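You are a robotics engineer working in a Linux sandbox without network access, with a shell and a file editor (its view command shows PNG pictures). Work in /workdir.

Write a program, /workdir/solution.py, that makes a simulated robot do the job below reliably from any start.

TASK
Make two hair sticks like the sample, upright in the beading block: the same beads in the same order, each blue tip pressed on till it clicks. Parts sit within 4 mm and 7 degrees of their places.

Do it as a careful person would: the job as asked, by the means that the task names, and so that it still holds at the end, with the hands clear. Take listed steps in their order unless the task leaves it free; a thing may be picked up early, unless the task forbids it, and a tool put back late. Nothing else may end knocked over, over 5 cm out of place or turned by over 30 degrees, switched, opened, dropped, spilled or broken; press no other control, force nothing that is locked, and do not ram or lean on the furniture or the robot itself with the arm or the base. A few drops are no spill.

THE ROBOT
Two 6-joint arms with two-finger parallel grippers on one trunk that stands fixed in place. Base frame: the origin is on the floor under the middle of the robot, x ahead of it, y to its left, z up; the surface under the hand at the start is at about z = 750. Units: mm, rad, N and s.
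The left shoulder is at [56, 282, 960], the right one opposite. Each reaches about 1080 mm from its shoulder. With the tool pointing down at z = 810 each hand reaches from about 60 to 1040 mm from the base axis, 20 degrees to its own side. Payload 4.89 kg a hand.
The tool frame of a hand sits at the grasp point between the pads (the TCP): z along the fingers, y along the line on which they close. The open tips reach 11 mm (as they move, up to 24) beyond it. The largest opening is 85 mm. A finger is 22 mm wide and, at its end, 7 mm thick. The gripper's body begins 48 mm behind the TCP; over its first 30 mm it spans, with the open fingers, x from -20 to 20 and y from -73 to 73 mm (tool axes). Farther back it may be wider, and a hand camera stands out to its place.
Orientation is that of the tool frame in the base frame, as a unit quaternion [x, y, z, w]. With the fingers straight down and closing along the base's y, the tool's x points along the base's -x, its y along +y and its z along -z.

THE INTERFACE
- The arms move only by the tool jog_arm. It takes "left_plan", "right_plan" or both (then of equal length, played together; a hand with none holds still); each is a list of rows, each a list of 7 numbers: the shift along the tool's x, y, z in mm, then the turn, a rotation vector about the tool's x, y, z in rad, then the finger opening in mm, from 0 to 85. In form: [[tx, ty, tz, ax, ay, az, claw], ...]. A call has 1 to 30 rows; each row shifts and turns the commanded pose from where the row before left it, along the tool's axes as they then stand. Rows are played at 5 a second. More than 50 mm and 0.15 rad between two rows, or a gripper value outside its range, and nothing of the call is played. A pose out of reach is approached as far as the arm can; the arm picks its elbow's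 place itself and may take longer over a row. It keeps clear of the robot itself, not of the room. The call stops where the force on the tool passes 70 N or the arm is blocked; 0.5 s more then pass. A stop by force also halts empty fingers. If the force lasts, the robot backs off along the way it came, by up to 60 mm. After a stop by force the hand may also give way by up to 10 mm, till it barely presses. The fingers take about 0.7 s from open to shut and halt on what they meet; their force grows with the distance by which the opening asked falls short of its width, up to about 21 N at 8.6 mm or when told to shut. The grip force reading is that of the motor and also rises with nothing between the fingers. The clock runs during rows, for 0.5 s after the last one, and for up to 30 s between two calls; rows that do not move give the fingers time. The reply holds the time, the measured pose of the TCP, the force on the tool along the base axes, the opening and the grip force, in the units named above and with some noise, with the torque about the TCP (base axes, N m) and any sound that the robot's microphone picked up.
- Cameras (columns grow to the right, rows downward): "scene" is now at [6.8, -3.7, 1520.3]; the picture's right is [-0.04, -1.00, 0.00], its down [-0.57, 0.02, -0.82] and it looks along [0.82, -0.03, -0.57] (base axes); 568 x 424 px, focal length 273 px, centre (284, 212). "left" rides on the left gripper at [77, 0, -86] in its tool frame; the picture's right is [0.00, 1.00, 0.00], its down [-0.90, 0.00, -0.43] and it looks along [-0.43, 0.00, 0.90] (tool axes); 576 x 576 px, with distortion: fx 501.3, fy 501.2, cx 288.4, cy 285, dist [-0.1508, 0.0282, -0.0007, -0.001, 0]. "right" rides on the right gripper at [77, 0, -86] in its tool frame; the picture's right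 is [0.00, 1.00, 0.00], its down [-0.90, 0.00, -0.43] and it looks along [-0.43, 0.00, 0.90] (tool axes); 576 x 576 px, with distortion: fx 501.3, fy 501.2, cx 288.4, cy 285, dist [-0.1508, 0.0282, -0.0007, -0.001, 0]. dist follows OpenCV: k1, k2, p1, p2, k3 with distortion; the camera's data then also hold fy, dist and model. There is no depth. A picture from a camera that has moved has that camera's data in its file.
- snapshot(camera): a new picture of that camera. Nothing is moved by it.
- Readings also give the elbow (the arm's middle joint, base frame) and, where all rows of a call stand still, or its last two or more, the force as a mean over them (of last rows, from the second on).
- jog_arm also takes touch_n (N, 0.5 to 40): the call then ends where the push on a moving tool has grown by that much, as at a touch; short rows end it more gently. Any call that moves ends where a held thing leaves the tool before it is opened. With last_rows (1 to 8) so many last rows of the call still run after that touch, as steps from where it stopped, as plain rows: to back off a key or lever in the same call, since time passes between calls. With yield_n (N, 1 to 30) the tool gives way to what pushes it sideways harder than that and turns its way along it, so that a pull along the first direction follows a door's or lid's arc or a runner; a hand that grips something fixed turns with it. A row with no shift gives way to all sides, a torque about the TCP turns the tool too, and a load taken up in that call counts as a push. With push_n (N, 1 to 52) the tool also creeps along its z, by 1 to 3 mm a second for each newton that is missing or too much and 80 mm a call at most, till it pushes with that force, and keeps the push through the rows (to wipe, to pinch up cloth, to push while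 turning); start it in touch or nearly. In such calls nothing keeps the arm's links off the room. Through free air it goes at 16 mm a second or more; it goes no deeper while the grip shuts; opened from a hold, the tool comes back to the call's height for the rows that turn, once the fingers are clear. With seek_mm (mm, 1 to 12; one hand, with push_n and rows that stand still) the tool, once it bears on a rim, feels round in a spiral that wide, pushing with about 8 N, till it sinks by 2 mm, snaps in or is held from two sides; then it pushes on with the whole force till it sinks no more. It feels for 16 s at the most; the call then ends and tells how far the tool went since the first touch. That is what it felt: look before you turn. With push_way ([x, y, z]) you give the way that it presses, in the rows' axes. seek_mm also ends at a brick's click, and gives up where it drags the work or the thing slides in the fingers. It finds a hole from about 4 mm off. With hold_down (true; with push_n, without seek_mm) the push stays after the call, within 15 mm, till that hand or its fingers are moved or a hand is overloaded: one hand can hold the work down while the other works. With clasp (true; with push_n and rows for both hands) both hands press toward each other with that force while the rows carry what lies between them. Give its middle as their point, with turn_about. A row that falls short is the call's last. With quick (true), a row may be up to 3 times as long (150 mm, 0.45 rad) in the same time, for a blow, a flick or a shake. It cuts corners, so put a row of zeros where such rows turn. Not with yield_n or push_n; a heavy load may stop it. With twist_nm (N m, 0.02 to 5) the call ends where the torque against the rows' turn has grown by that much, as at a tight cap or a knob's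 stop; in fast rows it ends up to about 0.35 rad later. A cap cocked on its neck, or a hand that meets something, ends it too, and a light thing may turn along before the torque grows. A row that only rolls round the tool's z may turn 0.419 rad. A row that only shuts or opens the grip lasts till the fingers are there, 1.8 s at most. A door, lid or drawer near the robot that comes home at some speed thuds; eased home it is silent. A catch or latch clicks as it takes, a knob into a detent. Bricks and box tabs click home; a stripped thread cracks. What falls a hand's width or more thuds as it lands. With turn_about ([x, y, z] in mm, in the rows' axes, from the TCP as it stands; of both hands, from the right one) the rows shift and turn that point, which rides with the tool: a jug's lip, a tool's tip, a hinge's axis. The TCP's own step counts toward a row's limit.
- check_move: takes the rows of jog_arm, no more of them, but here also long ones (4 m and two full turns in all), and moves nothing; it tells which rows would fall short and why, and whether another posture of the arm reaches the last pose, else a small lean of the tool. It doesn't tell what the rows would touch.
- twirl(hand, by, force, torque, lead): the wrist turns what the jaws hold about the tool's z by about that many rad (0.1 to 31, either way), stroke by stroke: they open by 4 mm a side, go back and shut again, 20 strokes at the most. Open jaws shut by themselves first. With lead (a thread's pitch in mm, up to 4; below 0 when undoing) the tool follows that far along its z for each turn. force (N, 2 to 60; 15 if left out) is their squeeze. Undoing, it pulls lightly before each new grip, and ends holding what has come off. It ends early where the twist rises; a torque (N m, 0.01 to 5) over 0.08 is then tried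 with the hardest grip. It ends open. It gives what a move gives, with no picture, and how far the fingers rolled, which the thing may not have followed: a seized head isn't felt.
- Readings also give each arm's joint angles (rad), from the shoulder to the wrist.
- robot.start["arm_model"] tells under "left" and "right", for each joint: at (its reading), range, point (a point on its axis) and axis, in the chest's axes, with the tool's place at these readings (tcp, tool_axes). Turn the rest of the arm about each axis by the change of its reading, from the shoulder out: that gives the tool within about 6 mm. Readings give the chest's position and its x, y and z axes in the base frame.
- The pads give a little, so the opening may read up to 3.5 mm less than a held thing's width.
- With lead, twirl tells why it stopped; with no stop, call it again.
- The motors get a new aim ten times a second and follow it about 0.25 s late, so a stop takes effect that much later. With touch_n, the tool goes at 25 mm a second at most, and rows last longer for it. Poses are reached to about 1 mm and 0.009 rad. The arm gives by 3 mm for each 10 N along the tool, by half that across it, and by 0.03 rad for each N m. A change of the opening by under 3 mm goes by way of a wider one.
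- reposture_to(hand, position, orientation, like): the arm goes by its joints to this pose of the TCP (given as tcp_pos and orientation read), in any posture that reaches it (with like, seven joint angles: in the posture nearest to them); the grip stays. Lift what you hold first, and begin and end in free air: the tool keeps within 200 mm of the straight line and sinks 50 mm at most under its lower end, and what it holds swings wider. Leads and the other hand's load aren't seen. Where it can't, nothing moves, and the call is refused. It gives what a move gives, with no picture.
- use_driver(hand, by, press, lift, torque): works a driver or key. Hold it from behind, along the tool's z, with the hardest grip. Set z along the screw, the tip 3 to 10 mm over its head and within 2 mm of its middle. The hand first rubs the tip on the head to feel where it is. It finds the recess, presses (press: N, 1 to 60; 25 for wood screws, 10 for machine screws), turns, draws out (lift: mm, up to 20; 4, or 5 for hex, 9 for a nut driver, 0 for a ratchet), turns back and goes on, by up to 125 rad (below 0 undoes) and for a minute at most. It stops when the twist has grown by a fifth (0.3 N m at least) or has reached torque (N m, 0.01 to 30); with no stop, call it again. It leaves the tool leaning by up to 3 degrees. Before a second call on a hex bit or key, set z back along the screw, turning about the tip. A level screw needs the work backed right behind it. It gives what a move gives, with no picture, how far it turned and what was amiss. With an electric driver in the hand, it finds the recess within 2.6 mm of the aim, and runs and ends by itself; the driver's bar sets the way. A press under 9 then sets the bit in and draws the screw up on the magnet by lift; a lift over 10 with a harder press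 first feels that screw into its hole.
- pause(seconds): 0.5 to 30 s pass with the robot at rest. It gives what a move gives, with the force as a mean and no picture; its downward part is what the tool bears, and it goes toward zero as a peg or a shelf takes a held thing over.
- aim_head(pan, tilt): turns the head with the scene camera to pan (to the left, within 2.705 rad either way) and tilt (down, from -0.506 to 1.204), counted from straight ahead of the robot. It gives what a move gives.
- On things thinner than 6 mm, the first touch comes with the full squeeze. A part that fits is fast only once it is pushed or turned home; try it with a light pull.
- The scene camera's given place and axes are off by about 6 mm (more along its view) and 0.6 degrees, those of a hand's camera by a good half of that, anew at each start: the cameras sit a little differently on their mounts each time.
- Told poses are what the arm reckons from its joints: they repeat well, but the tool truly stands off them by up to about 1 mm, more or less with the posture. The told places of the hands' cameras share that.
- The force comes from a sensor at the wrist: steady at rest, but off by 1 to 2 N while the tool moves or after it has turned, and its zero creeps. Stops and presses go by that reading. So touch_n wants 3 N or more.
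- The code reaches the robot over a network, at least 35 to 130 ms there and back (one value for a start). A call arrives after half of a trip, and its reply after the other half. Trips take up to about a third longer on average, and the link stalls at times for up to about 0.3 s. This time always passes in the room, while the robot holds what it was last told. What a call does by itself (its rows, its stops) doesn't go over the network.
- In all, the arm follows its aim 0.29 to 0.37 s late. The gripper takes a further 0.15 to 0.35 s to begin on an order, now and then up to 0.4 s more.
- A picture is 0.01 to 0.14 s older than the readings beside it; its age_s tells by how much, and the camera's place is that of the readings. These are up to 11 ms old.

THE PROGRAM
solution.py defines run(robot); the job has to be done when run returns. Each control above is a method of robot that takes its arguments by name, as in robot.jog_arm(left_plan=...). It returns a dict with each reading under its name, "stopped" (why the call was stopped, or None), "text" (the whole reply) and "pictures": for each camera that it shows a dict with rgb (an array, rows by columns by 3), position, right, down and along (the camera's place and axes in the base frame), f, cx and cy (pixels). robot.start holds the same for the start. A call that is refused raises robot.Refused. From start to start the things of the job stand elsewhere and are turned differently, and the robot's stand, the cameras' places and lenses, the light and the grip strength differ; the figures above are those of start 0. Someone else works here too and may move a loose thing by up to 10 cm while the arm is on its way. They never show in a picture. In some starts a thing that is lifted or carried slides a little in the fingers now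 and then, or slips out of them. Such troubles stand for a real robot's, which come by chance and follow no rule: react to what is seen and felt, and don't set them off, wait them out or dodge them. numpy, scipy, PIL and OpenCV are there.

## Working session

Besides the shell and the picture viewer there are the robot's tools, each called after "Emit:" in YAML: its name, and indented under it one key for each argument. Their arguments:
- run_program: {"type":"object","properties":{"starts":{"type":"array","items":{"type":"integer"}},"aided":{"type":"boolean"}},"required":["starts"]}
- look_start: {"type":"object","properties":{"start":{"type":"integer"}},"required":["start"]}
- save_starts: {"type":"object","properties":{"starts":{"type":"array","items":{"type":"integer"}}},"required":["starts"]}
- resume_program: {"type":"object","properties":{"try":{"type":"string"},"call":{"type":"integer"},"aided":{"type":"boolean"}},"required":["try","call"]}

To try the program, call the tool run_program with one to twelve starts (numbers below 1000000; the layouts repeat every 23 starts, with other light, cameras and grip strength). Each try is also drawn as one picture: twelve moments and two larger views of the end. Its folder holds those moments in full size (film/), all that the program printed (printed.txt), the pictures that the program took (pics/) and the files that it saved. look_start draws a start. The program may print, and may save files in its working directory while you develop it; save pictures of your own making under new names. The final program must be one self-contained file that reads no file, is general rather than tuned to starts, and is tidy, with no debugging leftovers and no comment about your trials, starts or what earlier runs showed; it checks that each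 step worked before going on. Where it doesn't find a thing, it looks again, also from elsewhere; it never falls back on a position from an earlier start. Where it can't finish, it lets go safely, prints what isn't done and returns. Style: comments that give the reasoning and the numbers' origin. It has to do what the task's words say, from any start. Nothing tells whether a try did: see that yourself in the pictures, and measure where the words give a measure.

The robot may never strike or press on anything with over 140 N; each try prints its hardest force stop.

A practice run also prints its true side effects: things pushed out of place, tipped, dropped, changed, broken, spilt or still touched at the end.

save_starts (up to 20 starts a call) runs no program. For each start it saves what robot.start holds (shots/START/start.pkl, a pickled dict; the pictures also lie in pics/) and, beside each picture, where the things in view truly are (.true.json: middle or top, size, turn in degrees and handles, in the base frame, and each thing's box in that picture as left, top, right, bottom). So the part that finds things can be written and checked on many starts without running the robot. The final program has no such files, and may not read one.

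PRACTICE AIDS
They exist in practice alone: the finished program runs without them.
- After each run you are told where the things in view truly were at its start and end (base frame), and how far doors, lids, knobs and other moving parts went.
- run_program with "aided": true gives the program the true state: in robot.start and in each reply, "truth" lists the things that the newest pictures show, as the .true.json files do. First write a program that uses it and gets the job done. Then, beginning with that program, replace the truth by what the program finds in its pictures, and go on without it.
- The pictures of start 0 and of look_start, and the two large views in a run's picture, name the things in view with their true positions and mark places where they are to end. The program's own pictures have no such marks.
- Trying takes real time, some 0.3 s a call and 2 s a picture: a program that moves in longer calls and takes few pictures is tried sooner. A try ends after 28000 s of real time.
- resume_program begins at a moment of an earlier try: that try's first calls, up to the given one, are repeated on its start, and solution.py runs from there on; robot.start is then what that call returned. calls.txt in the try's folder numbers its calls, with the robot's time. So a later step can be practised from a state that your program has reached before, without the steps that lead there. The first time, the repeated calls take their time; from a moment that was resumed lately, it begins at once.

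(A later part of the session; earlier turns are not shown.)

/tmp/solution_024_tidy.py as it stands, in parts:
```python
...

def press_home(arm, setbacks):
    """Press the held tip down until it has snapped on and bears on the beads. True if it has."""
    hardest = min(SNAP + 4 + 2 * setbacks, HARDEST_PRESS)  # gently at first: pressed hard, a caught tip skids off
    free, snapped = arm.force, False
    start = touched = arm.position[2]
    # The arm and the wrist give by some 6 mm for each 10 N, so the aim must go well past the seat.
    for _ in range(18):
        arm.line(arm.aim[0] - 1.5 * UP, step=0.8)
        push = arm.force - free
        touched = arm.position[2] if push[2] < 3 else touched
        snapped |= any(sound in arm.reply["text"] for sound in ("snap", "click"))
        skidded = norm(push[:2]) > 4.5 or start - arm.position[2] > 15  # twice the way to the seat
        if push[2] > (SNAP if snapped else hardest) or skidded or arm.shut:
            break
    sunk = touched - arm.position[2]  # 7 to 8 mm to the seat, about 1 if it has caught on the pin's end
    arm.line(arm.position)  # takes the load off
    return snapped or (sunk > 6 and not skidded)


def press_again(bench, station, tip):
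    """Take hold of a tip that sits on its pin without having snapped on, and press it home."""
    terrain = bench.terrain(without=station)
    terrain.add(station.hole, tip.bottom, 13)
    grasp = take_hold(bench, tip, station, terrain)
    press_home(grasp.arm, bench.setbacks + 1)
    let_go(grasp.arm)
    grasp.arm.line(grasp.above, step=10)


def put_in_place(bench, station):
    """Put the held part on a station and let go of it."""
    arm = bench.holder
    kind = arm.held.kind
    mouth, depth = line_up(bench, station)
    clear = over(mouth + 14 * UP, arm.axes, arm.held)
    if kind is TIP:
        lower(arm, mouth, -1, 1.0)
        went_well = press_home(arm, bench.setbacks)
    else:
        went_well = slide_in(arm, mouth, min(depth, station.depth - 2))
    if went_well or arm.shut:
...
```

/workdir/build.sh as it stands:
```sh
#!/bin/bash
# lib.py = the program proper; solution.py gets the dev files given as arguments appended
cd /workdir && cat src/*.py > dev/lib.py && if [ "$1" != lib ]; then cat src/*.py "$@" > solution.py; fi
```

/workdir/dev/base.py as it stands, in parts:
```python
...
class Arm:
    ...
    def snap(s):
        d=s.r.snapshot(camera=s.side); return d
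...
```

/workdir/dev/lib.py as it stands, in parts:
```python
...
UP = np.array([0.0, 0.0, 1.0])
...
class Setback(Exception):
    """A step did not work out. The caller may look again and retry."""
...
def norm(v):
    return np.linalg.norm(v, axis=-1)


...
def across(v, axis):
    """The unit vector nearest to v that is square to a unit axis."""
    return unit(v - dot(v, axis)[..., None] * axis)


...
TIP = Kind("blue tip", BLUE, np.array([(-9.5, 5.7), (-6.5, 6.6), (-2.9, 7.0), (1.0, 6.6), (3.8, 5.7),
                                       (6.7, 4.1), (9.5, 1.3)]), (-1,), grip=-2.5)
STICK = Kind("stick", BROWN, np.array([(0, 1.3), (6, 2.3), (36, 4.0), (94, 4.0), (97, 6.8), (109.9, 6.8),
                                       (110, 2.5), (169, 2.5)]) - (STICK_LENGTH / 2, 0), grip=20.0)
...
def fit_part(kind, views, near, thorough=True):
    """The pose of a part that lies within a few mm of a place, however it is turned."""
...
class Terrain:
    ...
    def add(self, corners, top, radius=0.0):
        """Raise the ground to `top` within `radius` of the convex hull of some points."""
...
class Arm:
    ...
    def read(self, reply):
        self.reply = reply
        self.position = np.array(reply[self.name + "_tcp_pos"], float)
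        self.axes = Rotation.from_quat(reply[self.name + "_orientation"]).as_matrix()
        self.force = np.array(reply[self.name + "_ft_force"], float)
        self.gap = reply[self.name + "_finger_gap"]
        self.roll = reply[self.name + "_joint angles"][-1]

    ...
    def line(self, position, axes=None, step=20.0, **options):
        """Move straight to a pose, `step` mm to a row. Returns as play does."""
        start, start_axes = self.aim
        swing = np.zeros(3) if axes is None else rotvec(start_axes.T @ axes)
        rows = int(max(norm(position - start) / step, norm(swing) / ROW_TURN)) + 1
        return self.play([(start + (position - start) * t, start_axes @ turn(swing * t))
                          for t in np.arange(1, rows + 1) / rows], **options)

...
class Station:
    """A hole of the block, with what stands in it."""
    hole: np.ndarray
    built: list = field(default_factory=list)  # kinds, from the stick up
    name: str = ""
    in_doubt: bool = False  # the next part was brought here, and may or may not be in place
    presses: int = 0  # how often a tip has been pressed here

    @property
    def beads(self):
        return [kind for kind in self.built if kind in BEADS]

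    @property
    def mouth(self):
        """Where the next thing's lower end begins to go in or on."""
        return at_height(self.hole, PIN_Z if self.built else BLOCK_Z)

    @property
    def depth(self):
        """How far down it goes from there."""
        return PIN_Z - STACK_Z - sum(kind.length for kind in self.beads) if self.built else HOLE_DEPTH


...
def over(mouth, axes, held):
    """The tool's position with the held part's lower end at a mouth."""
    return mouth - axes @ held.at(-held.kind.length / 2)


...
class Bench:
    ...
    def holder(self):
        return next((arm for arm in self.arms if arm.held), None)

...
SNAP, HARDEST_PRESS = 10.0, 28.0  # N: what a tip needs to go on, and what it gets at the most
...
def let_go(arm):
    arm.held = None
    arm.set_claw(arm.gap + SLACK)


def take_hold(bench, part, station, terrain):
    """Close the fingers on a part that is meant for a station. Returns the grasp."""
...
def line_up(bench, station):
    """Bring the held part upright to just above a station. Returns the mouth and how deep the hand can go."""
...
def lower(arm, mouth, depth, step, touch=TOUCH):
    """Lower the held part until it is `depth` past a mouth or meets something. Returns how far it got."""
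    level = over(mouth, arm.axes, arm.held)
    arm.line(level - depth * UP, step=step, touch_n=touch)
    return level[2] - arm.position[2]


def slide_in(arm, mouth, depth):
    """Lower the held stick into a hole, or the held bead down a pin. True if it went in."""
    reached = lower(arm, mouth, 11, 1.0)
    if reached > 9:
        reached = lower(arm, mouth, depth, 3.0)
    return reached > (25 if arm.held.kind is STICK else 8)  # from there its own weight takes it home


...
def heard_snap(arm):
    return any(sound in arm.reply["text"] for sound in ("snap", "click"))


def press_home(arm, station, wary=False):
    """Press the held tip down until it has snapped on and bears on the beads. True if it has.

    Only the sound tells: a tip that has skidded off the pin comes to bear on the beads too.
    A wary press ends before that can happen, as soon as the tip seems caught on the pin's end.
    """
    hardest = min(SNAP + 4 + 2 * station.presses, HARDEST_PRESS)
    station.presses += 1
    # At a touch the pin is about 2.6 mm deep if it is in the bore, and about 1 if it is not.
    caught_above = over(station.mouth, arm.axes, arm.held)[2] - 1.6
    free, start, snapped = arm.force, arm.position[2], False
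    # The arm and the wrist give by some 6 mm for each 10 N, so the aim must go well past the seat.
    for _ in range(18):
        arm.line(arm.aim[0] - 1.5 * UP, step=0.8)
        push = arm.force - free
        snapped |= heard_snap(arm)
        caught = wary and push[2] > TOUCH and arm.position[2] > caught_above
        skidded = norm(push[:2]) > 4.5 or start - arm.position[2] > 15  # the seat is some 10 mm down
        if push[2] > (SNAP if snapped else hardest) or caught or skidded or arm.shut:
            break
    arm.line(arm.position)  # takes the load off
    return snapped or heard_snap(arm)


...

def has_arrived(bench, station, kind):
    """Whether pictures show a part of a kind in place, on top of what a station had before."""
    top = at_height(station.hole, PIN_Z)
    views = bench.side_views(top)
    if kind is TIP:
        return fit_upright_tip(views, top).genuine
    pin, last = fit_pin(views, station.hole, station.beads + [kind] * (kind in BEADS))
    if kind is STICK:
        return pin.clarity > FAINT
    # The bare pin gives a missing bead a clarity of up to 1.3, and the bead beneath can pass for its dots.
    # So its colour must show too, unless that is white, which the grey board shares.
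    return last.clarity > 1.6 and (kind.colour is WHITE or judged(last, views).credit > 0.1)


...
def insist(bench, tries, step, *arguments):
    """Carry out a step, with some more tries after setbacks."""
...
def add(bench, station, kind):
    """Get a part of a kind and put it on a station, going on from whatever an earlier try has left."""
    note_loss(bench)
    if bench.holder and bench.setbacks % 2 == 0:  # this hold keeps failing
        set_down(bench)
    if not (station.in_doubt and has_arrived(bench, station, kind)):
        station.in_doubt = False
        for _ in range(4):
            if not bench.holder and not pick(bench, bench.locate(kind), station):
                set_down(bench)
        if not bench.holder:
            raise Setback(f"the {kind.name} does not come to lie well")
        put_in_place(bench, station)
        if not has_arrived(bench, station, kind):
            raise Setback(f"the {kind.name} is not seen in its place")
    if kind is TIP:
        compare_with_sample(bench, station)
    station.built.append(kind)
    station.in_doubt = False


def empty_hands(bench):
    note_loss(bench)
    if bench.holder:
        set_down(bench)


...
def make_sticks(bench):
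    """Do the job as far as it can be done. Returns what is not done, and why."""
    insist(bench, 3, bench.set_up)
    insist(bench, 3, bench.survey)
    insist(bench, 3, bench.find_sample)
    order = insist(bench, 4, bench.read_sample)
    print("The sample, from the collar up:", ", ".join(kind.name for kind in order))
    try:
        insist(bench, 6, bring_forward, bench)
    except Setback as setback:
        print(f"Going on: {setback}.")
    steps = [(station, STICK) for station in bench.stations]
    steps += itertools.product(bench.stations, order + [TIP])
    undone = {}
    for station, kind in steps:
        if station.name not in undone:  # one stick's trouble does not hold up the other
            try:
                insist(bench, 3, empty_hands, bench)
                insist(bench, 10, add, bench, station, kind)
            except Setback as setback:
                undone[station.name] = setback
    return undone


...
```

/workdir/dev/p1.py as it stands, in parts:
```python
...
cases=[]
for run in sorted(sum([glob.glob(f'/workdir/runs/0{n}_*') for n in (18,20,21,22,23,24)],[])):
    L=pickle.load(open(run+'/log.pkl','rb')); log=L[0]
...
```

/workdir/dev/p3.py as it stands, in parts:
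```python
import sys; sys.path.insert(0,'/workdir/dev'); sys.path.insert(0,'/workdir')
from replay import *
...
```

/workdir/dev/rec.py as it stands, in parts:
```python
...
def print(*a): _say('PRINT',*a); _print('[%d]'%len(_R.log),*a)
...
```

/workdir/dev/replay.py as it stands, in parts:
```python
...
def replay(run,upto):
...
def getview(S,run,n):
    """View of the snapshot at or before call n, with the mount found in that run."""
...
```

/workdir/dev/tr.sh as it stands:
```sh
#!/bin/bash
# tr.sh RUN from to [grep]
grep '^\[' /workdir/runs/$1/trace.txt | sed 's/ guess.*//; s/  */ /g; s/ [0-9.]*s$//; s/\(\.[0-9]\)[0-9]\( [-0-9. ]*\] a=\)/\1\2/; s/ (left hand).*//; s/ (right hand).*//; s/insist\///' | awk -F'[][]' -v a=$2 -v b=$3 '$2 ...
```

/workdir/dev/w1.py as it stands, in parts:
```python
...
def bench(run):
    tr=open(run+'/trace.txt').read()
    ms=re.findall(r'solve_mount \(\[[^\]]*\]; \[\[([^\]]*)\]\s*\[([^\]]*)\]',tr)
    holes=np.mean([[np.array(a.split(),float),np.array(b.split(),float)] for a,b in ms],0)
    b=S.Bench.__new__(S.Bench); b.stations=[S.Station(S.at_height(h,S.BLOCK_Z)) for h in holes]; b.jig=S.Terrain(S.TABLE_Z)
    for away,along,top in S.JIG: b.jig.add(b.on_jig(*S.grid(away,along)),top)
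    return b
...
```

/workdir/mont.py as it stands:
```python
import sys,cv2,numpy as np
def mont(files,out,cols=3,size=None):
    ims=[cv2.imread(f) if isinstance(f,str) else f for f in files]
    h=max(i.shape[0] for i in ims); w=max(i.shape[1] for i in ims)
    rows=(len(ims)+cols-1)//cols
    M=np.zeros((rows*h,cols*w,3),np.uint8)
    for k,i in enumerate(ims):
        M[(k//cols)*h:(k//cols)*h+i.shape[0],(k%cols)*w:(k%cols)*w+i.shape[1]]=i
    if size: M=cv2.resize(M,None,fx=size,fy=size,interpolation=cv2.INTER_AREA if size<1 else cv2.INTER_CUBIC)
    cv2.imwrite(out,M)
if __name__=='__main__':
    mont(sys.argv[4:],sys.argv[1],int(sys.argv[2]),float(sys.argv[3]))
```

```bash
cd /workdir && python3 - <<'EOF'
p='src/h_plan.py'; s=open(p).read()
s=s.replace("    presses: int = 0  # how often a tip has been pressed here\n",""); open(p,'w').write(s)
p='src/j_job.py'; s=open(p).read()
a=s.index('def press_home'); b=s.index('def has_arrived')
s=s[:a]+'''def press_home(arm, setbacks):
    """Press the held tip down until it has snapped on and bears on the beads. True if it has.

    Only the sound tells: a tip that has skidded off the pin comes to bear on the beads too.
    """
    hardest = min(SNAP + 4 + 2 * setbacks, HARDEST_PRESS)  # gently at first: pressed hard, a caught tip skids off
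    free, start, snapped = arm.force, arm.position[2], False
    # The arm and the wrist give by some 6 mm for each 10 N, so the aim must go well past the seat.
    for _ in range(18):
        arm.line(arm.aim[0] - 1.5 * UP, step=0.8)
        push = arm.force - free
        snapped |= heard_snap(arm)
        skidded = norm(push[:2]) > 4.5 or start - arm.position[2] > 15  # the seat is some 10 mm down
        if push[2] > (SNAP if snapped else hardest) or skidded or arm.shut:
            break
    arm.line(arm.position)  # takes the load off
    return snapped or heard_snap(arm)


def press_again(bench, station, tip):
    """Take hold of a tip that sits on its pin without having snapped on, and press it home."""
    terrain = bench.terrain(without=station)
    terrain.add(station.hole, tip.bottom, 13)
    grasp = take_hold(bench, tip, station, terrain)
    press_home(grasp.arm, bench.setbacks + 1)
    let_go(grasp.arm)
    grasp.arm.line(grasp.above, step=10)


def put_in_place(bench, station):
    """Put the held part on a station and let go of it."""
    arm = bench.holder
    kind = arm.held.kind
    mouth, depth = line_up(bench, station)
    clear = over(mouth + 14 * UP, arm.axes, arm.held)
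    if kind is TIP:
        lower(arm, mouth, -1, 1.0)
        trim(arm, mouth)
        went_well = press_home(arm, bench.setbacks)
    else:
        went_well = slide_in(arm, mouth, min(depth, station.depth - 2))
    if went_well or arm.shut:
        station.in_doubt = True
        let_go(arm)
    elif kind is TIP:  # in a skid the pads may have pinched the top bead: lift that clear too, and see to it anew
        clear = clear + station.built.pop().length * UP
        station.in_doubt = True
    arm.line(clear, step=10)
    if arm.held:
        raise Setback(f"the {kind.name} did not go in place")


'''+s[b:]
def sub(old,new):
    global s
    assert s.count(old)==1,old
    s=s.replace(old,new)
sub('''    if bench.holder and bench.setbacks % 2 == 0:  # this hold keeps failing
''','''    if bench.holder and (bench.holder.held.kind is not kind or bench.setbacks % 2 == 0):  # or its hold keeps failing
''')
sub('''def empty_hands(bench):''','''def build_up(bench, station, kinds):
    """Add whatever a station lacks of some kinds, which are listed from the stick up."""
    for kind in kinds[len(station.built):]:
        add(bench, station, kind)


def empty_hands(bench):''')
sub('''    steps = [(station, STICK) for station in bench.stations]
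    steps += itertools.product(bench.stations, order + [TIP])
    undone = {}
    for station, kind in steps:''','''    kinds = [STICK, *order, TIP]
    steps = [(station, 1) for station in bench.stations]  # both sticks first, while the hands have room
    steps += itertools.product(bench.stations, range(2, len(kinds) + 1))
    undone = {}
    for station, count in steps:''')
sub("insist(bench, 10, add, bench, station, kind)","insist(bench, 10, build_up, bench, station, kinds[:count])")
open(p,'w').write(s)
EOF
cat > dev/skid.py <<'EOF'


# ---- dev: misaim the first press at each station, to exercise the recovery
_trim=trim; _seen=[]
def trim(arm, mouth):
    _trim(arm, mouth)
    if all(norm(mouth-m)>30 for m in _seen):
        _seen.append(mouth); lean=np.degrees(np.arctan2(arm.held.axis[0],-arm.held.axis[2]))
        k=int(mouth[0]*100)%3
        off=(3.5,4.5,5.5)[k]*(1 if lean>35 or len(_seen)==1 else -1)
        arm.line(arm.aim[0]+UP+off*across(arm.axes[:,2],UP)); print('MISAIM',off,'lean %.0f'%lean,'x %.0f'%arm.held.centre[0])
EOF
./build.sh dev/skid.py dev/rec.py; awk 'length>120' src/*.py; python3 -c "import sys; sys.path.insert(0,'.'); import solution"; python3 -m pyflakes dev/lib.py 2>&1 | head; diff <(cat src/*.py) /tmp/solution_024_tidy.py | grep -c '^[<>]'
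```

```text
python3.13: No module named pyflakes
49
```

```bash
cd /workdir && grep -c "MISAIM" solution.py && grep -n "def build_up" solution.py
```

```text
1
2027:def build_up(bench, station, kinds):
```

Emit:
run_program:
  starts: [277,278,283,285,260,279]
  aided: true

```text
start 277: the program ran to its end; ended at 1304 s after 675 calls; force stops 0; side effects: none; picture: runs/032_start277/film.png
truly, at the start (base frame, mm): hair stick middle [695.0, 100.0, 774.0], turned 0.0 degrees; barrel bead middle [745.0, 396.0, 759.0], turned 22.0 degrees; disc bead middle [827.0, 311.0, 763.0], turned 168.0 degrees; round bead middle [703.0, 296.0, 765.0], turned 29.0 degrees; hair stick middle [742.0, 100.0, 774.0], turned 0.0 degrees; barrel bead middle [652.0, -37.0, 759.0], turned -39.0 degrees; disc bead middle [895.0, 60.0, 763.0], turned 174.0 degrees; round bead middle [852.0, -106.0, 765.0], turned -32.0 degrees; small bead middle [676.0, 222.0, 764.0], turned 85.0 degrees; pointed tip middle [629.0, 91.0, 757.0], turned -48.0 degrees; pointed tip middle [773.0, -175.0, 760.0], turned 134.0 degrees; flat paint brush middle [705.0, 435.0, 754.0], turned -98.0 degrees; resin brush middle [748.0, 476.0, 753.0], turned -98.0 degrees; painted t-shirt middle [553.0, 639.0, 782.0], its own corners (two of the hem, then the upper outer ends) [[474.0, 635.0, 751.0], [546.0, 643.0, 751.0], [602.0, 541.0, 751.0], [498.0, 716.0, 751.0]], the middle of its top edge [637.0, 617.0, 755.0], 20% lying open; yellow pendant middle [780.0, 660.0, 805.0], turned -90.0 degrees; banding wheel middle [780.0, 660.0, 798.0], turned to -0.0 degrees (shut 0.0, open 360.0)
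truly, at the end (base frame, mm): hair stick middle [824.0, 141.0, 850.0], turned -40.0 degrees; barrel bead middle [823.0, 61.0, 883.0], turned -29.0 degrees; disc bead middle [823.0, 141.0, 895.0], turned 164.0 degrees; round bead middle [823.0, 141.0, 907.0], turned 54.0 degrees; small bead middle [823.0, 141.0, 921.0], turned -124.0 degrees; hair stick middle [823.0, 61.0, 850.0], turned -66.0 degrees; barrel bead middle [823.0, 140.0, 883.0], turned 72.0 degrees; disc bead middle [822.0, 61.0, 895.0], turned -174.0 degrees; round bead middle [822.0, 61.0, 907.0], turned -20.0 degrees; small bead middle [822.0, 61.0, 921.0], turned 71.0 degrees; pointed tip middle [821.0, 61.0, 936.0], turned -64.0 degrees; pointed tip middle [823.0, 141.0, 936.0], turned 162.0 degrees; polishing cloth middle [571.0, -555.0, 768.0], its own corners [[503.0, -480.0, 755.0], [485.0, -563.0, 756.0], [652.0, -577.0, 751.0], [612.0, -457.0, 751.0]], 24% lying open; painted t-shirt middle [553.0, 639.0, 782.0], its own corners (two of the hem, then the upper outer ends) [[474.0, 635.0, 751.0], [546.0, 643.0, 751.0], [602.0, 541.0, 751.0], [498.0, 716.0, 751.0]], the middle of its top edge [637.0, 617.0, 755.0], 20% lying open; flat paint brush middle [705.0, 435.0, 754.0], turned -98.0 degrees; resin brush middle [750.0, 476.0, 753.0], turned -102.0 degrees
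truly, parts that move: banding wheel turns from 0 (shut) to 360 (open) degrees: -0 at the start, -0 to -0 on the way, -0 at the end
[85] The sample, from the collar up: red bead, white bead, green bead, yellow bead
[304] Trying again: the yellow bead is no longer where it was.
[361] MISAIM 4.5 lean 50 x 8
[374] Trying again: the blue tip did not go in place.
[598] MISAIM -3.5 lean 26 x -5
[610] Trying again: the blue tip did not go in place.
[675] Both hair sticks stand finished in the block.
[675] calls 675 cpu 224 19:05 19:40

start 278: the program ran to its end; ended at 1093 s after 574 calls; force stops 0; side effects: none; picture: runs/032_start278/film.png
truly, at the start (base frame, mm): hair stick middle [695.0, 150.0, 774.0], turned 0.0 degrees; barrel bead middle [798.0, 248.0, 765.0], turned 109.0 degrees; disc bead middle [825.0, 345.0, 763.0], turned -75.0 degrees; round bead middle [854.0, 2.0, 765.0], turned -27.0 degrees; small bead middle [908.0, 153.0, 764.0], turned -145.0 degrees; hair stick middle [742.0, 150.0, 774.0], turned 0.0 degrees; barrel bead middle [896.0, 228.0, 765.0], turned 130.0 degrees; disc bead middle [875.0, -53.0, 763.0], turned 72.0 degrees; round bead middle [681.0, -68.0, 765.0], turned -167.0 degrees; small bead middle [688.0, -22.0, 764.0], turned 12.0 degrees; pointed tip middle [652.0, 117.0, 757.0], turned -75.0 degrees; pointed tip middle [812.0, -20.0, 767.0], turned -134.0 degrees; sample middle [882.0, 300.0, 852.0], turned -90.0 degrees; flat paint brush middle [705.0, 485.0, 754.0], turned -98.0 degrees; resin brush middle [738.0, 485.0, 753.0], turned -94.0 degrees; wooden liner brush middle [715.0, -195.0, 753.0], turned 103.0 degrees
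truly, at the end (base frame, mm): hair stick middle [825.0, 189.0, 850.0], turned -47.0 degrees; barrel bead middle [825.0, 189.0, 883.0], turned 102.0 degrees; disc bead middle [825.0, 107.0, 895.0], turned -93.0 degrees; round bead middle [825.0, 107.0, 907.0], turned -31.0 degrees; small bead middle [825.0, 107.0, 921.0], turned -89.0 degrees; hair stick middle [825.0, 108.0, 850.0], turned -59.0 degrees; barrel bead middle [825.0, 108.0, 883.0], turned 157.0 degrees; disc bead middle [825.0, 189.0, 895.0], turned 86.0 degrees; round bead middle [825.0, 189.0, 907.0], turned -109.0 degrees; small bead middle [826.0, 189.0, 921.0], turned 54.0 degrees; pointed tip middle [825.0, 107.0, 936.0], turned -37.0 degrees; pointed tip middle [822.0, 183.0, 938.0], turned -153.0 degrees; polishing cloth middle [571.0, -505.0, 768.0], its own corners [[503.0, -430.0, 755.0], [485.0, -513.0, 756.0], [652.0, -527.0, 751.0], [612.0, -407.0, 751.0]], 24% lying open; painted t-shirt middle [553.0, 689.0, 782.0], its own corners (two of the hem, then the upper outer ends) [[474.0, 685.0, 751.0], [546.0, 693.0, 751.0], [602.0, 591.0, 751.0], [498.0, 766.0, 751.0]], the middle of its top edge [637.0, 667.0, 755.0], 20% lying open; flat paint brush middle [705.0, 485.0, 754.0], turned -98.0 degrees; resin brush middle [738.0, 485.0, 753.0], turned -94.0 degrees
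[85] The sample, from the collar up: red bead, white bead, green bead, yellow bead
[353] MISAIM 3.5 lean 44 x 9
[538] MISAIM -4.5 lean 26 x -5
[561] Trying again: the blue tip is not seen in its place.
[574] Both hair sticks stand finished in the block.
[574] calls 574 cpu 188 19:04 19:34

start 283: the program ran to its end; ended at 1357 s after 671 calls; force stops 0; side effects: none; picture: runs/032_start283/film.png
truly, at the start (base frame, mm): hair stick middle [795.0, 150.0, 774.0], turned 0.0 degrees; barrel bead middle [932.0, 365.0, 765.0], turned 25.0 degrees; disc bead middle [759.0, 81.0, 760.0], turned -17.0 degrees; round bead middle [860.0, 14.0, 765.0], turned -170.0 degrees; hair stick middle [842.0, 150.0, 774.0], turned 0.0 degrees; barrel bead middle [942.0, 11.0, 765.0], turned 103.0 degrees; round bead middle [983.0, 66.0, 765.0], turned -81.0 degrees; small bead middle [870.0, -147.0, 756.0], turned -50.0 degrees; pointed tip middle [744.0, 33.0, 757.0], turned -58.0 degrees; pointed tip middle [833.0, -102.0, 757.0], turned 155.0 degrees; wooden liner brush middle [815.0, -195.0, 753.0], turned 103.0 degrees; cotton bud middle [885.0, -210.0, 752.0], turned 70.0 degrees; blue paint jar lid middle [925.0, -125.0, 785.0], turned -80.0 degrees; cotton bud middle [908.0, -235.0, 752.0], turned 81.0 degrees; blue paint jar middle [925.0, -125.0, 768.0], turned -80.0 degrees; necklace middle [922.0, -312.0, 752.0], turned -90.0 degrees
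truly, at the end (base frame, mm): hair stick middle [924.0, 190.0, 850.0], turned 31.0 degrees; barrel bead middle [924.0, 191.0, 883.0], turned 66.0 degrees; disc bead middle [928.0, 109.0, 895.0], turned -164.0 degrees; round bead middle [923.0, 191.0, 907.0], turned 174.0 degrees; small bead middle [929.0, 109.0, 921.0], turned -100.0 degrees; hair stick middle [927.0, 109.0, 850.0], turned 22.0 degrees; barrel bead middle [928.0, 109.0, 883.0], turned 120.0 degrees; disc bead middle [923.0, 191.0, 895.0], turned 88.0 degrees; round bead middle [928.0, 109.0, 907.0], turned -26.0 degrees; small bead middle [923.0, 191.0, 921.0], turned -38.0 degrees; pointed tip middle [923.0, 191.0, 936.0], turned -133.0 degrees; polishing cloth middle [671.0, -505.0, 768.0], its own corners [[603.0, -430.0, 755.0], [585.0, -513.0, 756.0], [752.0, -527.0, 751.0], [712.0, -407.0, 751.0]], 24% lying open; painted t-shirt middle [653.0, 689.0, 782.0], its own corners (two of the hem, then the upper outer ends) [[574.0, 685.0, 751.0], [646.0, 693.0, 751.0], [702.0, 591.0, 751.0], [598.0, 766.0, 751.0]], the middle of its top edge [737.0, 667.0, 755.0], 20% lying open
truly, parts that move: banding wheel turns from 0 (shut) to 360 (open) degrees: -0 at the start, -0 to -0 on the way, -0 at the end
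[85] The sample, from the collar up: red bead, white bead, green bead, yellow bead
[340] MISAIM 3.5 lean 43 x 9
[541] MISAIM 5.5 lean 50 x 9
[557] Trying again: the blue tip did not go in place.
[671] Both hair sticks stand finished in the block.
[671] calls 671 cpu 197 19:04 19:41

start 285: the program ran to its end; ended at 1104 s after 573 calls; force stops 0; side effects: none; picture: runs/032_start285/film.png
truly, at the start (base frame, mm): hair stick middle [695.0, 100.0, 774.0], turned 0.0 degrees; barrel bead middle [753.0, 382.0, 757.0], turned 19.0 degrees; disc bead middle [706.0, 284.0, 763.0], turned -31.0 degrees; round bead middle [716.0, 341.0, 758.0], turned -100.0 degrees; small bead middle [860.0, -4.0, 764.0], turned -139.0 degrees; hair stick middle [742.0, 100.0, 774.0], turned 0.0 degrees; disc bead middle [903.0, -45.0, 763.0], turned -17.0 degrees; round bead middle [755.0, -163.0, 757.0], turned -12.0 degrees; small bead middle [872.0, -139.0, 756.0], turned -125.0 degrees; pointed tip middle [654.0, 261.0, 757.0], turned 91.0 degrees; pointed tip middle [700.0, -89.0, 767.0], turned 176.0 degrees; wooden liner brush middle [715.0, -245.0, 753.0], turned 103.0 degrees; flat paint brush middle [706.0, 435.0, 754.0], turned -100.0 degrees; resin brush middle [738.0, 435.0, 753.0], turned -94.0 degrees; blue paint jar lid middle [825.0, -175.0, 785.0], turned -80.0 degrees; blue paint jar middle [825.0, -175.0, 768.0], turned -80.0 degrees
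truly, at the end (base frame, mm): hair stick middle [826.0, 139.0, 850.0], turned -40.0 degrees; barrel bead middle [826.0, 138.0, 883.0], turned 91.0 degrees; disc bead middle [826.0, 138.0, 895.0], turned -3.0 degrees; round bead middle [826.0, 138.0, 907.0], turned 73.0 degrees; small bead middle [826.0, 137.0, 921.0], turned -142.0 degrees; hair stick middle [826.0, 60.0, 850.0], turned -70.0 degrees; barrel bead middle [827.0, 60.0, 883.0], turned 156.0 degrees; disc bead middle [828.0, 60.0, 895.0], turned -9.0 degrees; round bead middle [828.0, 60.0, 907.0], turned -19.0 degrees; small bead middle [828.0, 60.0, 921.0], turned -30.0 degrees; pointed tip middle [826.0, 138.0, 937.0], turned 115.0 degrees; polishing cloth middle [571.0, -555.0, 768.0], its own corners [[503.0, -480.0, 755.0], [485.0, -563.0, 756.0], [652.0, -577.0, 751.0], [612.0, -457.0, 751.0]], 24% lying open; painted t-shirt middle [553.0, 639.0, 782.0], its own corners (two of the hem, then the upper outer ends) [[474.0, 635.0, 751.0], [546.0, 643.0, 751.0], [602.0, 541.0, 751.0], [498.0, 716.0, 751.0]], the middle of its top edge [637.0, 617.0, 755.0], 20% lying open; flat paint brush middle [706.0, 435.0, 754.0], turned -100.0 degrees; resin brush middle [738.0, 435.0, 753.0], turned -94.0 degrees
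truly, parts that move: curing lamp button slides from 0 (shut) to 2 (open) mm: -0 at the start, -0 to -0 on the way, -0 at the end; banding wheel turns from 0 (shut) to 360 (open) degrees: -0 at the start, -0 to -0 on the way, -0 at the end
[85] The sample, from the collar up: red bead, white bead, green bead, yellow bead
[333] MISAIM 3.5 lean 26 x -5
[380] Trying again: the red bead has slid too far in the fingers.
[544] MISAIM 3.5 lean 50 x 10
[573] Both hair sticks stand finished in the block.
[573] calls 573 cpu 187 19:04 19:35

start 260: the program ran to its end; ended at 1312 s after 700 calls; force stops 0; side effects: none; picture: runs/032_start260/film.png
truly, at the start (base frame, mm): hair stick middle [795.0, 150.0, 774.0], turned 0.0 degrees; barrel bead middle [932.0, 365.0, 765.0], turned 25.0 degrees; disc bead middle [759.0, 81.0, 760.0], turned -17.0 degrees; round bead middle [860.0, 14.0, 765.0], turned -170.0 degrees; small bead middle [767.0, 430.0, 756.0], turned -147.0 degrees; hair stick middle [842.0, 150.0, 774.0], turned 0.0 degrees; small bead middle [870.0, -147.0, 756.0], turned -50.0 degrees; pointed tip middle [744.0, 33.0, 757.0], turned -58.0 degrees; pointed tip middle [833.0, -102.0, 757.0], turned 155.0 degrees; resin brush middle [838.0, 485.0, 753.0], turned -94.0 degrees; flat paint brush middle [803.0, 524.0, 754.0], turned -95.0 degrees; wooden liner brush middle [815.0, -195.0, 753.0], turned 103.0 degrees; polishing cloth middle [671.0, -505.0, 768.0], its own corners [[603.0, -430.0, 755.0], [585.0, -513.0, 756.0], [752.0, -527.0, 751.0], [712.0, -407.0, 751.0]], 24% lying open; small project board middle [890.0, 150.0, 762.0], turned -90.0 degrees; beading block middle [925.0, 150.0, 784.0], turned -90.0 degrees
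truly, at the end (base frame, mm): hair stick middle [925.0, 190.0, 850.0], turned 82.0 degrees; barrel bead middle [925.0, 190.0, 883.0], turned 46.0 degrees; disc bead middle [929.0, 109.0, 895.0], turned 76.0 degrees; round bead middle [925.0, 190.0, 907.0], turned 173.0 degrees; small bead middle [929.0, 110.0, 921.0], turned -85.0 degrees; hair stick middle [927.0, 110.0, 850.0], turned 20.0 degrees; barrel bead middle [928.0, 109.0, 883.0], turned 112.0 degrees; disc bead middle [925.0, 190.0, 895.0], turned 91.0 degrees; round bead middle [929.0, 110.0, 907.0], turned -27.0 degrees; small bead middle [925.0, 190.0, 921.0], turned 17.0 degrees; pointed tip middle [929.0, 109.0, 936.0], turned 90.0 degrees; pointed tip middle [925.0, 190.0, 936.0], turned -143.0 degrees; polishing cloth middle [671.0, -505.0, 768.0], its own corners [[603.0, -430.0, 755.0], [585.0, -513.0, 756.0], [752.0, -527.0, 751.0], [712.0, -407.0, 751.0]], 24% lying open
truly, parts that move: curing lamp drawer slides from 0 (shut) to 100 (open) mm: 0 at the start, 0 to 0 on the way, 0 at the end; banding wheel turns from 0 (shut) to 360 (open) degrees: -0 at the start, -0 to -0 on the way, -0 at the end
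[86] The sample, from the collar up: red bead, white bead, green bead, yellow bead
[170] Trying again: the stick has slid too far in the fingers.
[174] Trying again: the stick has slid too far in the fingers.
[377] MISAIM 4.5 lean 41 x 10
[388] Trying again: the blue tip did not go in place.
[619] MISAIM 5.5 lean 50 x 9
[633] Trying again: the blue tip did not go in place.
[700] Both hair sticks stand finished in the block.
[700] calls 700 cpu 209 19:05 19:40

start 279: the program ran to its end; ended at 1126 s after 500 calls; force stops 0; side effects: none; picture: runs/032_start279/film.png
truly, at the start (base frame, mm): hair stick middle [745.0, -49.0, 774.0], turned 0.0 degrees; barrel bead middle [945.0, 17.0, 765.0], turned -11.0 degrees; disc bead middle [797.0, 217.0, 757.0], turned 25.0 degrees; small bead middle [960.0, -19.0, 764.0], turned -90.0 degrees; hair stick middle [792.0, -49.0, 774.0], turned 0.0 degrees; barrel bead middle [730.0, -250.0, 765.0], turned -77.0 degrees; disc bead middle [897.0, -231.0, 763.0], turned -12.0 degrees; round bead middle [945.0, -249.0, 765.0], turned 90.0 degrees; small bead middle [894.0, -268.0, 764.0], turned 155.0 degrees; pointed tip middle [727.0, 121.0, 767.0], turned 178.0 degrees; pointed tip middle [822.0, -250.0, 767.0], turned 39.0 degrees; wooden liner brush middle [765.0, -395.0, 753.0], turned 103.0 degrees; flat paint brush middle [755.0, 285.0, 754.0], turned -98.0 degrees; polishing cloth middle [621.0, -705.0, 768.0], its own corners [[553.0, -630.0, 755.0], [535.0, -713.0, 756.0], [703.0, -726.0, 751.0], [662.0, -607.0, 751.0]], 24% lying open; cotton bud middle [835.0, -410.0, 752.0], turned 70.0 degrees; resin brush middle [804.0, 296.0, 753.0], turned -89.0 degrees
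truly, at the end (base frame, mm): hair stick middle [875.0, -10.0, 850.0], turned -17.0 degrees; barrel bead middle [875.0, -10.0, 883.0], turned 2.0 degrees; disc bead middle [875.0, -90.0, 895.0], turned 141.0 degrees; round bead middle [824.0, -167.0, 767.0], turned -9.0 degrees; small bead middle [829.0, -182.0, 764.0], turned -113.0 degrees; hair stick middle [875.0, -90.0, 850.0], turned -45.0 degrees; barrel bead middle [875.0, -90.0, 883.0], turned -130.0 degrees; disc bead middle [918.0, 17.0, 763.0], turned 120.0 degrees; round bead middle [976.0, -332.0, 757.0], turned 69.0 degrees; painted t-shirt middle [603.0, 489.0, 782.0], its own corners (two of the hem, then the upper outer ends) [[524.0, 485.0, 751.0], [596.0, 493.0, 751.0], [652.0, 391.0, 751.0], [548.0, 566.0, 751.0]], the middle of its top edge [687.0, 467.0, 755.0], 20% lying open
truly, parts that move: banding wheel turns from 0 (shut) to 360 (open) degrees: -0 at the start, -0 to -0 on the way, -0 at the end; curing lamp button slides from 0 (shut) to 2 (open) mm: -0 at the start, -0 to -0 on the way, -0 at the end
[93] The sample, from the collar up: red bead, white bead, green bead, yellow bead
[215] Trying again: the red bead is no longer where it was.
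[297] Trying again: the right arm did not arrive: stopped in row 19 (right hand): the held thing left the tool; the commanded pose is now the measured one.
[320] Trying again: the right arm did not arrive: stopped in row 15 (right hand): the held thing left the tool; the commanded pose is now the measured one.
[334] Trying again: there is no room to grip the green bead at [ 824. -167.  767.].
[340] Trying again: there is no room to grip the green bead at [ 823. -167.  767.].
[346] Trying again: there is no room to grip the green bead at [ 824. -167.  767.].
[352] Trying again: there is no room to grip the green bead at [ 824. -167.  767.].
[358] Trying again: there is no room to grip the green bead at [ 824. -167.  767.].
[364] Trying again: there is no room to grip the green bead at [ 824. -167.  767.].
[370] Trying again: there is no room to grip the green bead at [ 824. -167.  767.].
[427] Trying again: the right arm did not arrive: stopped in row 14 (right hand): the held thing left the tool; the commanded pose is now the measured one.
[443] Trying again: there is no room to grip the white bead at [918.  16. 763.].
[457] Trying again: there is no room to grip the white bead at [918.  17. 763.].
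[463] Trying again: there is no room to grip the white bead at [918.  17. 763.].
[469] Trying again: there is no room to grip the white bead at [918.  16. 763.].
[475] Trying again: there is no room to grip the white bead at [918.  16. 763.].
[481] Trying again: there is no room to grip the white bead at [918.  16. 763.].
[487] Trying again: there is no room to grip the white bead at [918.  16. 763.].
[493] Trying again: there is no room to grip the white bead at [918.  16. 763.].
[500] Not done: the right hair stick: there is no room to grip the green bead at [ 824. -167.  767.].
[500] Not done: the left hair stick: there is no room to grip the white bead at [918.  16. 763.].
[500] calls 500 cpu 303 19:04 19:33
```

```bash
cd /workdir && ./build.sh; W=170 dev/tr.sh 032_start278 538 575; python3 dev/show.py 032_start278 543 554 | cut -c1-150; for s in 277 283 260; do echo $s; W=100 dev/tr.sh 032_start$s 360 700 'has_arrived False'; done; W=150 dev/tr.sh 032_start279 285 336 'examine|STOPP|pick|HEARD';  W=150 dev/tr.sh 032_start279 410 445 'examine|STOPP|pick|HEARD'; for n in 297 320 427; do python3 dev/show.py 032_start279 $n $n | cut -c1-90; done; ls runs/032_start279/*.npz; python3 dev/show.py 032_start278 pics 0.66 559 565 571; cp /tmp/m.png /tmp/m1.png; python3 dev/show.py 032_start279 pics 0.66 332 441 455; python3 -c "
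import cv2,numpy as np; cv2.imwrite('/tmp/m.png',np.vstack([cv2.imread('/tmp/m1.png'),cv2.imread('/tmp/m.png')]))"
```

```text
[538] PRINT MISAIM -4.5 lean 26 x -5
[551] HEARD make_sticks/build_up/add/put_in_place/press_home/line/play ['heard: snap']
[552] press_home True
[561] fit_upright_tip blue tip c=[830.6 185.95 935.36] a=[0. 0. 1.] cl=0.99 cr=0.42 ERR=[ 8.6 3. -2.6] tilt 0/49
[561] has_arrived False
[561] PRINT Trying again: the blue tip is not seen in its place.
[567] fit_upright_tip blue tip c=[825.2 185.76 936.26] a=[0. 0. 1.] cl=1.33 cr=0.46 ERR=[ 3.3 2.8 -1.7] tilt 0/49
[567] has_arrived True
[573] fit_upright_tip blue tip c=[826.1 186.17 936.36] a=[0. 0. 1.] cl=1.29 cr=0.46 ERR=[ 4.2 3.2 -1.6] tilt 0/49
[573] read_stick (blue tip c=[826.1 186.17 936.36] a=[0. 0. 1.] cl=1.29 cr=0.46 ERR=[ 4.2 3.2 -1.6] tilt 0/49; (red bead; white bead; green bead; yellow bead))
[574] PRINT Both hair sticks stand finished in the block.
[574] PRINT calls 574 cpu 188 19:04 19:34
543 1048 press_home/line r 2 [822.4, 183.5, 961.6] F [0.3, -0.2, 4.8] gap 14.0  
544 1050 press_home/line r 2 [822.8, 183.4, 961.1] F [0.6, 0.3, 7.0] gap 14.0  
545 1051 press_home/line r 2 [822.4, 184.4, 960.1] F [0.6, 0.1, 7.3] gap 14.0  
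546 1052 press_home/line r 2 [822.8, 184.7, 958.3] F [0.3, 0.0, 6.5] gap 13.7  
547 1053 press_home/line r 2 [822.2, 184.5, 955.8] F [0.6, 0.6, 4.9] gap 13.7  
548 1054 press_home/line r 2 [822.6, 184.5, 955.2] F [0.7, 0.6, 6.9] gap 13.7  
549 1055 press_home/line r 2 [822.7, 184.5, 954.9] F [0.6, 0.9, 8.3] gap 13.7  
550 1056 press_home/line r 2 [822.6, 184.5, 953.9] F [0.2, 0.6, 9.6] gap 13.7  
551 1058 press_home/line r 2 [822.7, 184.4, 953.0] F [0.1, 0.6, 10.4] gap 13.7  ['heard: snap']
552 1058 press_home/line r 1 [823.3, 185.3, 953.4] F [-0.3, 0.1, 1.3] gap 13.7  
553 1060 set_claw/settle r 2 [823.3, 185.3, 953.4] F [-0.3, 0.8, -0.1] gap 25.6  
554 1062 put_in_place/line r 3 [824.0, 188.2, 977.8] F [0.3, 0.5, -0.6] gap 25.6  
277
283
[572] has_arrived False
260
[288] examine green bead c=[ 944.7 -248.48 765.5 ] a=[0. 0. 1.] cl=2.12 cr=0.80 ERR=[-0.3 0.5 0.5] tilt 0/0
[294] pick gap=17.7 held=[-6.52 0. 19.8 ]
[297] STOPPED make_sticks/build_up/add/put_in_place/line_up/travel/play stopped in row 19
[297] HEARD make_sticks/build_up/add/put_in_place/line_up/travel/play ['heard: thud']
[311] examine green bead c=[ 902.5 -144.9 765.5 ] a=[0. 0. 1.] cl=1.89 cr=0.80 ERR=[-0.4 0.1 0.5] tilt 0/0
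[317] pick gap=17.2 held=[-5.6 0. 19.52]
[320] STOPPED make_sticks/build_up/add/put_in_place/line_up/travel/play stopped in row 15
[320] HEARD make_sticks/build_up/add/put_in_place/line_up/travel/play ['heard: thud']
[334] examine green bead c=[ 823.8 -166.74 767.17] a=[-0.94 -0.18 0.3 ] cl=2.52 cr=0.56 ERR=[-0.1 0.3 0.2] tilt 73/109
[417] examine white bead c=[ 896.5 -231.89 763. ] a=[0. 0. 1.] cl=2.89 cr=0.70 ERR=[-0.5 0.1 0. ] tilt 0/0
[423] pick gap=23.9 held=[-7.92 -0. 21.49]
[427] STOPPED make_sticks/build_up/add/put_in_place/line_up/travel/play stopped in row 14
[427] HEARD make_sticks/build_up/add/put_in_place/line_up/travel/play ['heard: thud']
[443] examine white bead c=[917.8 16.37 763. ] a=[0. 0. 1.] cl=2.52 cr=0.64 ERR=[-0.1 -0.6 0. ] tilt 0/0
297 654 line_up/travel r 22 [892.7, -167.1, 942.7] F [0.7, -0.5, -0.8] gap 0.0 stopped in 
320 693 line_up/travel r 19 [902.2, -152.3, 943.2] F [0.1, 0.2, -0.4] gap 0.0 stopped in r
427 911 line_up/travel r 14 [894.3, -59.4, 988.1] F [-0.8, -0.1, -0.2] gap 0.0 stopped in 
runs/032_start279/plan115.npz
runs/032_start279/plan334.npz
runs/032_start279/plan340.npz
runs/032_start279/plan346.npz
runs/032_start279/plan352.npz
runs/032_start279/plan358.npz
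runs/032_start279/plan364.npz
runs/032_start279/plan93.npz
```

View /tmp/m.png

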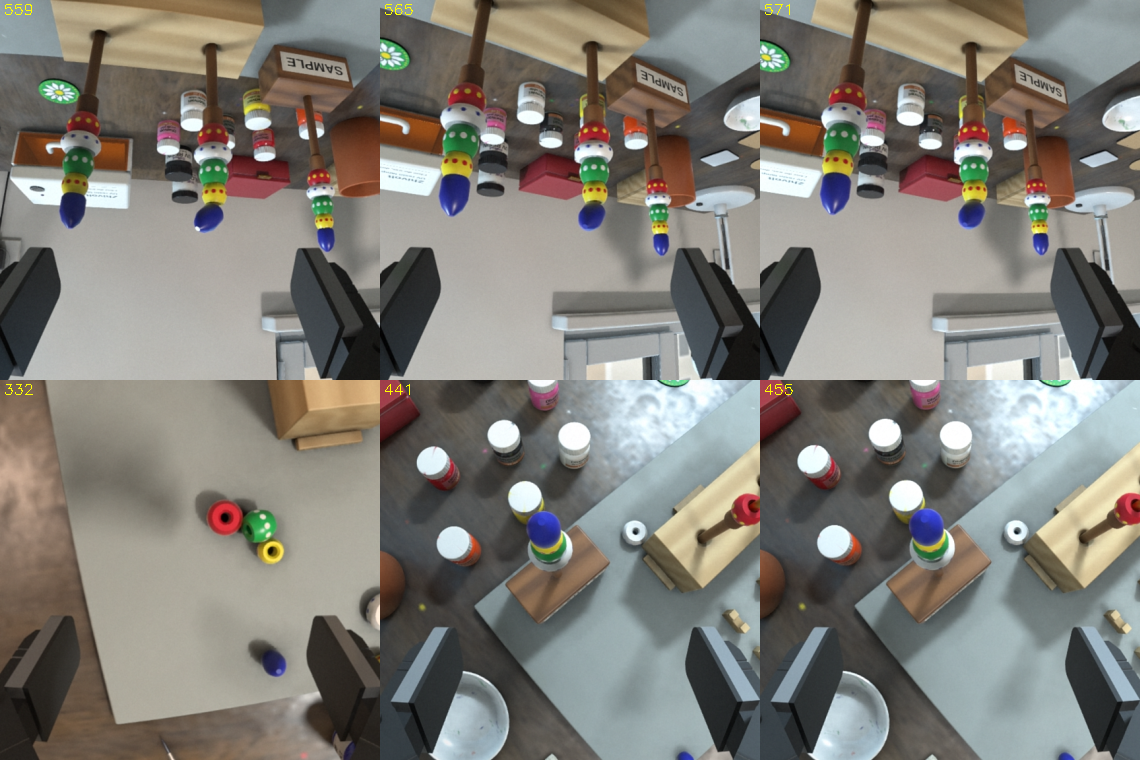

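```bash
cd /workdir && cat > dev/q1.py <<'EOF'
import sys; sys.path.insert(0,'/workdir/dev')
from replay import *
n=int(sys.argv[2]); M,fr=replay('/workdir/runs/'+sys.argv[1],n); b=fr['make_sticks']['bench']
pickle.dump(dict(holes=[s.hole for s in b.stations],built=[[k.name for k in s.built] for s in b.stations],clutter=b.clutter,unseen=b.unseen,sample=b.sample,jig=b.jig.heights,
 loose=[(p.kind.name,p.centre,p.axis,p.clarity,p.credit,p.hollowness) for p in b.loose],mounts=[(a.mount,a.balance) for a in b.arms]),open(f'/tmp/bench_{sys.argv[1]}_{n}.pkl','wb'))
EOF
(python3 dev/q1.py 032_start279 444 >/tmp/q1a.log 2>&1 &) ; sed -n '/^def fit_upright_tip/,/^def [a-z_]*sight/p' src/e_parts.py | head -50; sed -n 1,45p src/f_terrain.py; cat > dev/q2.py <<'EOF'
import sys; sys.path.insert(0,'/workdir/dev')
from replay import *
import lib as S
from lib import *
out=[]
for run in sorted(sum([glob.glob(f'/workdir/runs/0{n}_*') for n in (21,23,24,32)],[])):
    for m in re.finditer(r'\[(\d+)\] fit_upright_tip blue tip c=\[([^\]]*)\].*?cl=([\d.]+)',open(run+'/trace.txt').read()):
        n=int(m[1])
        if n<200 or (n%2 and '278' not in run): continue
        vs=[getview(S,run,n-k) for k in (4,2,0)]; f=fit_part(TIP,vs,np.array(m[2].split(),float))
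        out.append((run[-12:],n,float(m[3]),f.clarity,np.degrees(np.arccos(f.axis[2])),f.centre))
print(len(out),np.percentile([o[4] for o in out],[50,90,95]),np.percentile([o[2] for o in out],[5,10,50]))
for o in sorted(out,key=lambda o:-o[4])[:9]: print(o[0],o[1],'%.2f %.2f tilt %.0f'%o[2:5],o[5])
EOF
time python3 dev/q2.py; ls /tmp/bench_*
```

```text
def fit_upright_tip(views, near):
    """The tip that sits on a stick within a centimetre or so of a place."""
    tip = Part(TIP, near, UP)
    for width, shift in ((2.5, 6.0), (0.9, 1.2), (0.4, 0.3)):
        tip = refine(tip, views, width, shift, 0)
    return judged(tip, views)


# ---------------------------------------------------------------------------
# Finding things in pictures
# ---------------------------------------------------------------------------
def patches(view, colour):
    """Convex outlines of patches of a colour, for strict and for lax ideas of that colour."""
    alike = view.soft(0.7, colour) * view.unhidden
    for threshold in np.arange(0.3, 0.96, 0.06):
        mask = (alike > threshold).astype(np.uint8)
        for contour in cv2.findContours(mask, cv2.RETR_LIST, cv2.CHAIN_APPROX_SIMPLE)[0]:
            if cv2.contourArea(contour, oriented=True) < -40:  # neither a speck nor a hole's edge
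                yield cv2.convexHull(contour)


def blobs(kind, view, z):
    """Pixels of compact patches that have a kind's colour and, at the level z, its size."""
    found = []
    for hull in patches(view, kind.colour):
        moments = cv2.moments(hull)
        pixel = np.array([moments["m10"], moments["m01"]]) / moments["m00"]
        radius = kind.radius * view.scale(view.on_plane(pixel, z))
        size = moments["m00"] / (np.pi * radius ** 2)
        if 0.5 < size < 1.9 and cv2.minEnclosingCircle(hull)[1] < 1.75 * radius:
            found.append((abs(size - 1.05), pixel, radius))
    kept = []
    for _, pixel, radius in sorted(found, key=lambda blob: blob[0]):
        if all(norm(pixel - other) > radius for other in kept):
            kept.append(pixel)
    return kept


def triangulate(views, pixels):
    """The point nearest to the rays of a pixel in each view."""
    rays = [unit(view.on_plane(pixel, 0) - view.place) for view, pixel in zip(views, pixels)]
    squares = [np.eye(3) - np.outer(ray, ray) for ray in rays]
    return np.linalg.solve(sum(squares), sum(square @ view.place for square, view in zip(squares, views)))


def sightings(kind, views, low, high):
# ---------------------------------------------------------------------------
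# What the arms must keep clear of
# ---------------------------------------------------------------------------
def widen(heights, radius):
    return cv2.dilate(heights, cv2.getStructuringElement(cv2.MORPH_ELLIPSE, (2 * radius + 1,) * 2))


class Terrain:
    """The height of everything within the arms' reach, on a 1 mm grid.

    With heights alone, the way straight up from a free pose is always free.
    """
    CORNER = np.array([200.0, -800.0])
    SHAPE = (1100, 1600)

    def __init__(self, heights):
        self.heights = np.broadcast_to(heights, self.SHAPE).astype(np.float32, order="C")
        self.widened = {}

    def add(self, corners, top, radius=0.0):
        """Raise the ground to `top` within `radius` of the convex hull of some points."""
        mask = np.zeros(self.SHAPE, np.uint8)
        cells = np.round(np.atleast_2d(corners)[:, :2] - self.CORNER)[:, ::-1].astype(np.int32)
        hull = cv2.convexHull(np.ascontiguousarray(cells))
        cv2.fillConvexPoly(mask, hull, 1)
        if radius:
            cv2.polylines(mask, [np.repeat(hull, 2, 0)], True, 1, int(round(2 * radius)))
        self.heights = np.maximum(self.heights, mask * np.float32(top))
        self.widened.clear()

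    def scatter(self, points, radius):
        """Raise the ground to each of many points, `radius` round it."""
        spots = np.zeros(self.SHAPE, np.float32)
        np.maximum.at(spots, self.cells(points), points[:, 2])
        self.heights = np.maximum(self.heights, widen(spots, radius))
        self.widened.clear()

    def cells(self, points):
        index = np.clip(np.rint(points[..., :2] - self.CORNER).astype(int), 0, np.array(self.SHAPE) - 1)
        return index[..., 0], index[..., 1]

    def headroom(self, points, margin):
        """How far points lie above all that is within `margin` of them sideways."""
        if margin not in self.widened:
            self.widened[margin] = widen(self.heights, margin)
69 [4.95 7.25 8.36] [2.26 2.38 2.68]
032_start278 573 1.29 2.17 tilt 48 [823.02 183.49 937.25]
032_start278 567 1.33 2.26 tilt 45 [822.56 183.35 937.19]
032_start278 561 0.99 2.03 tilt 43 [825.33 183.73 936.63]
021_start187 394 2.63 2.49 tilt 9 [870.53 -91.73 937.17]
023_start239 618 2.68 2.51 tilt 8 [827.76 140.63 935.78]
021_start195 522 2.56 2.40 tilt 7 [876.4   90.72 935.48]
024_start259 568 2.77 2.62 tilt 7 [876.39 -11.46 935.54]
021_start192 538 2.83 2.67 tilt 7 [824.99  41.82 935.51]
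032_start285 572 2.38 2.26 tilt 7 [828.   138.38 936.47]
real	0m43.528s
user	0m42.266s
sys	0m0.394s
ls: cannot access '/tmp/bench_*': No such file or directory
```

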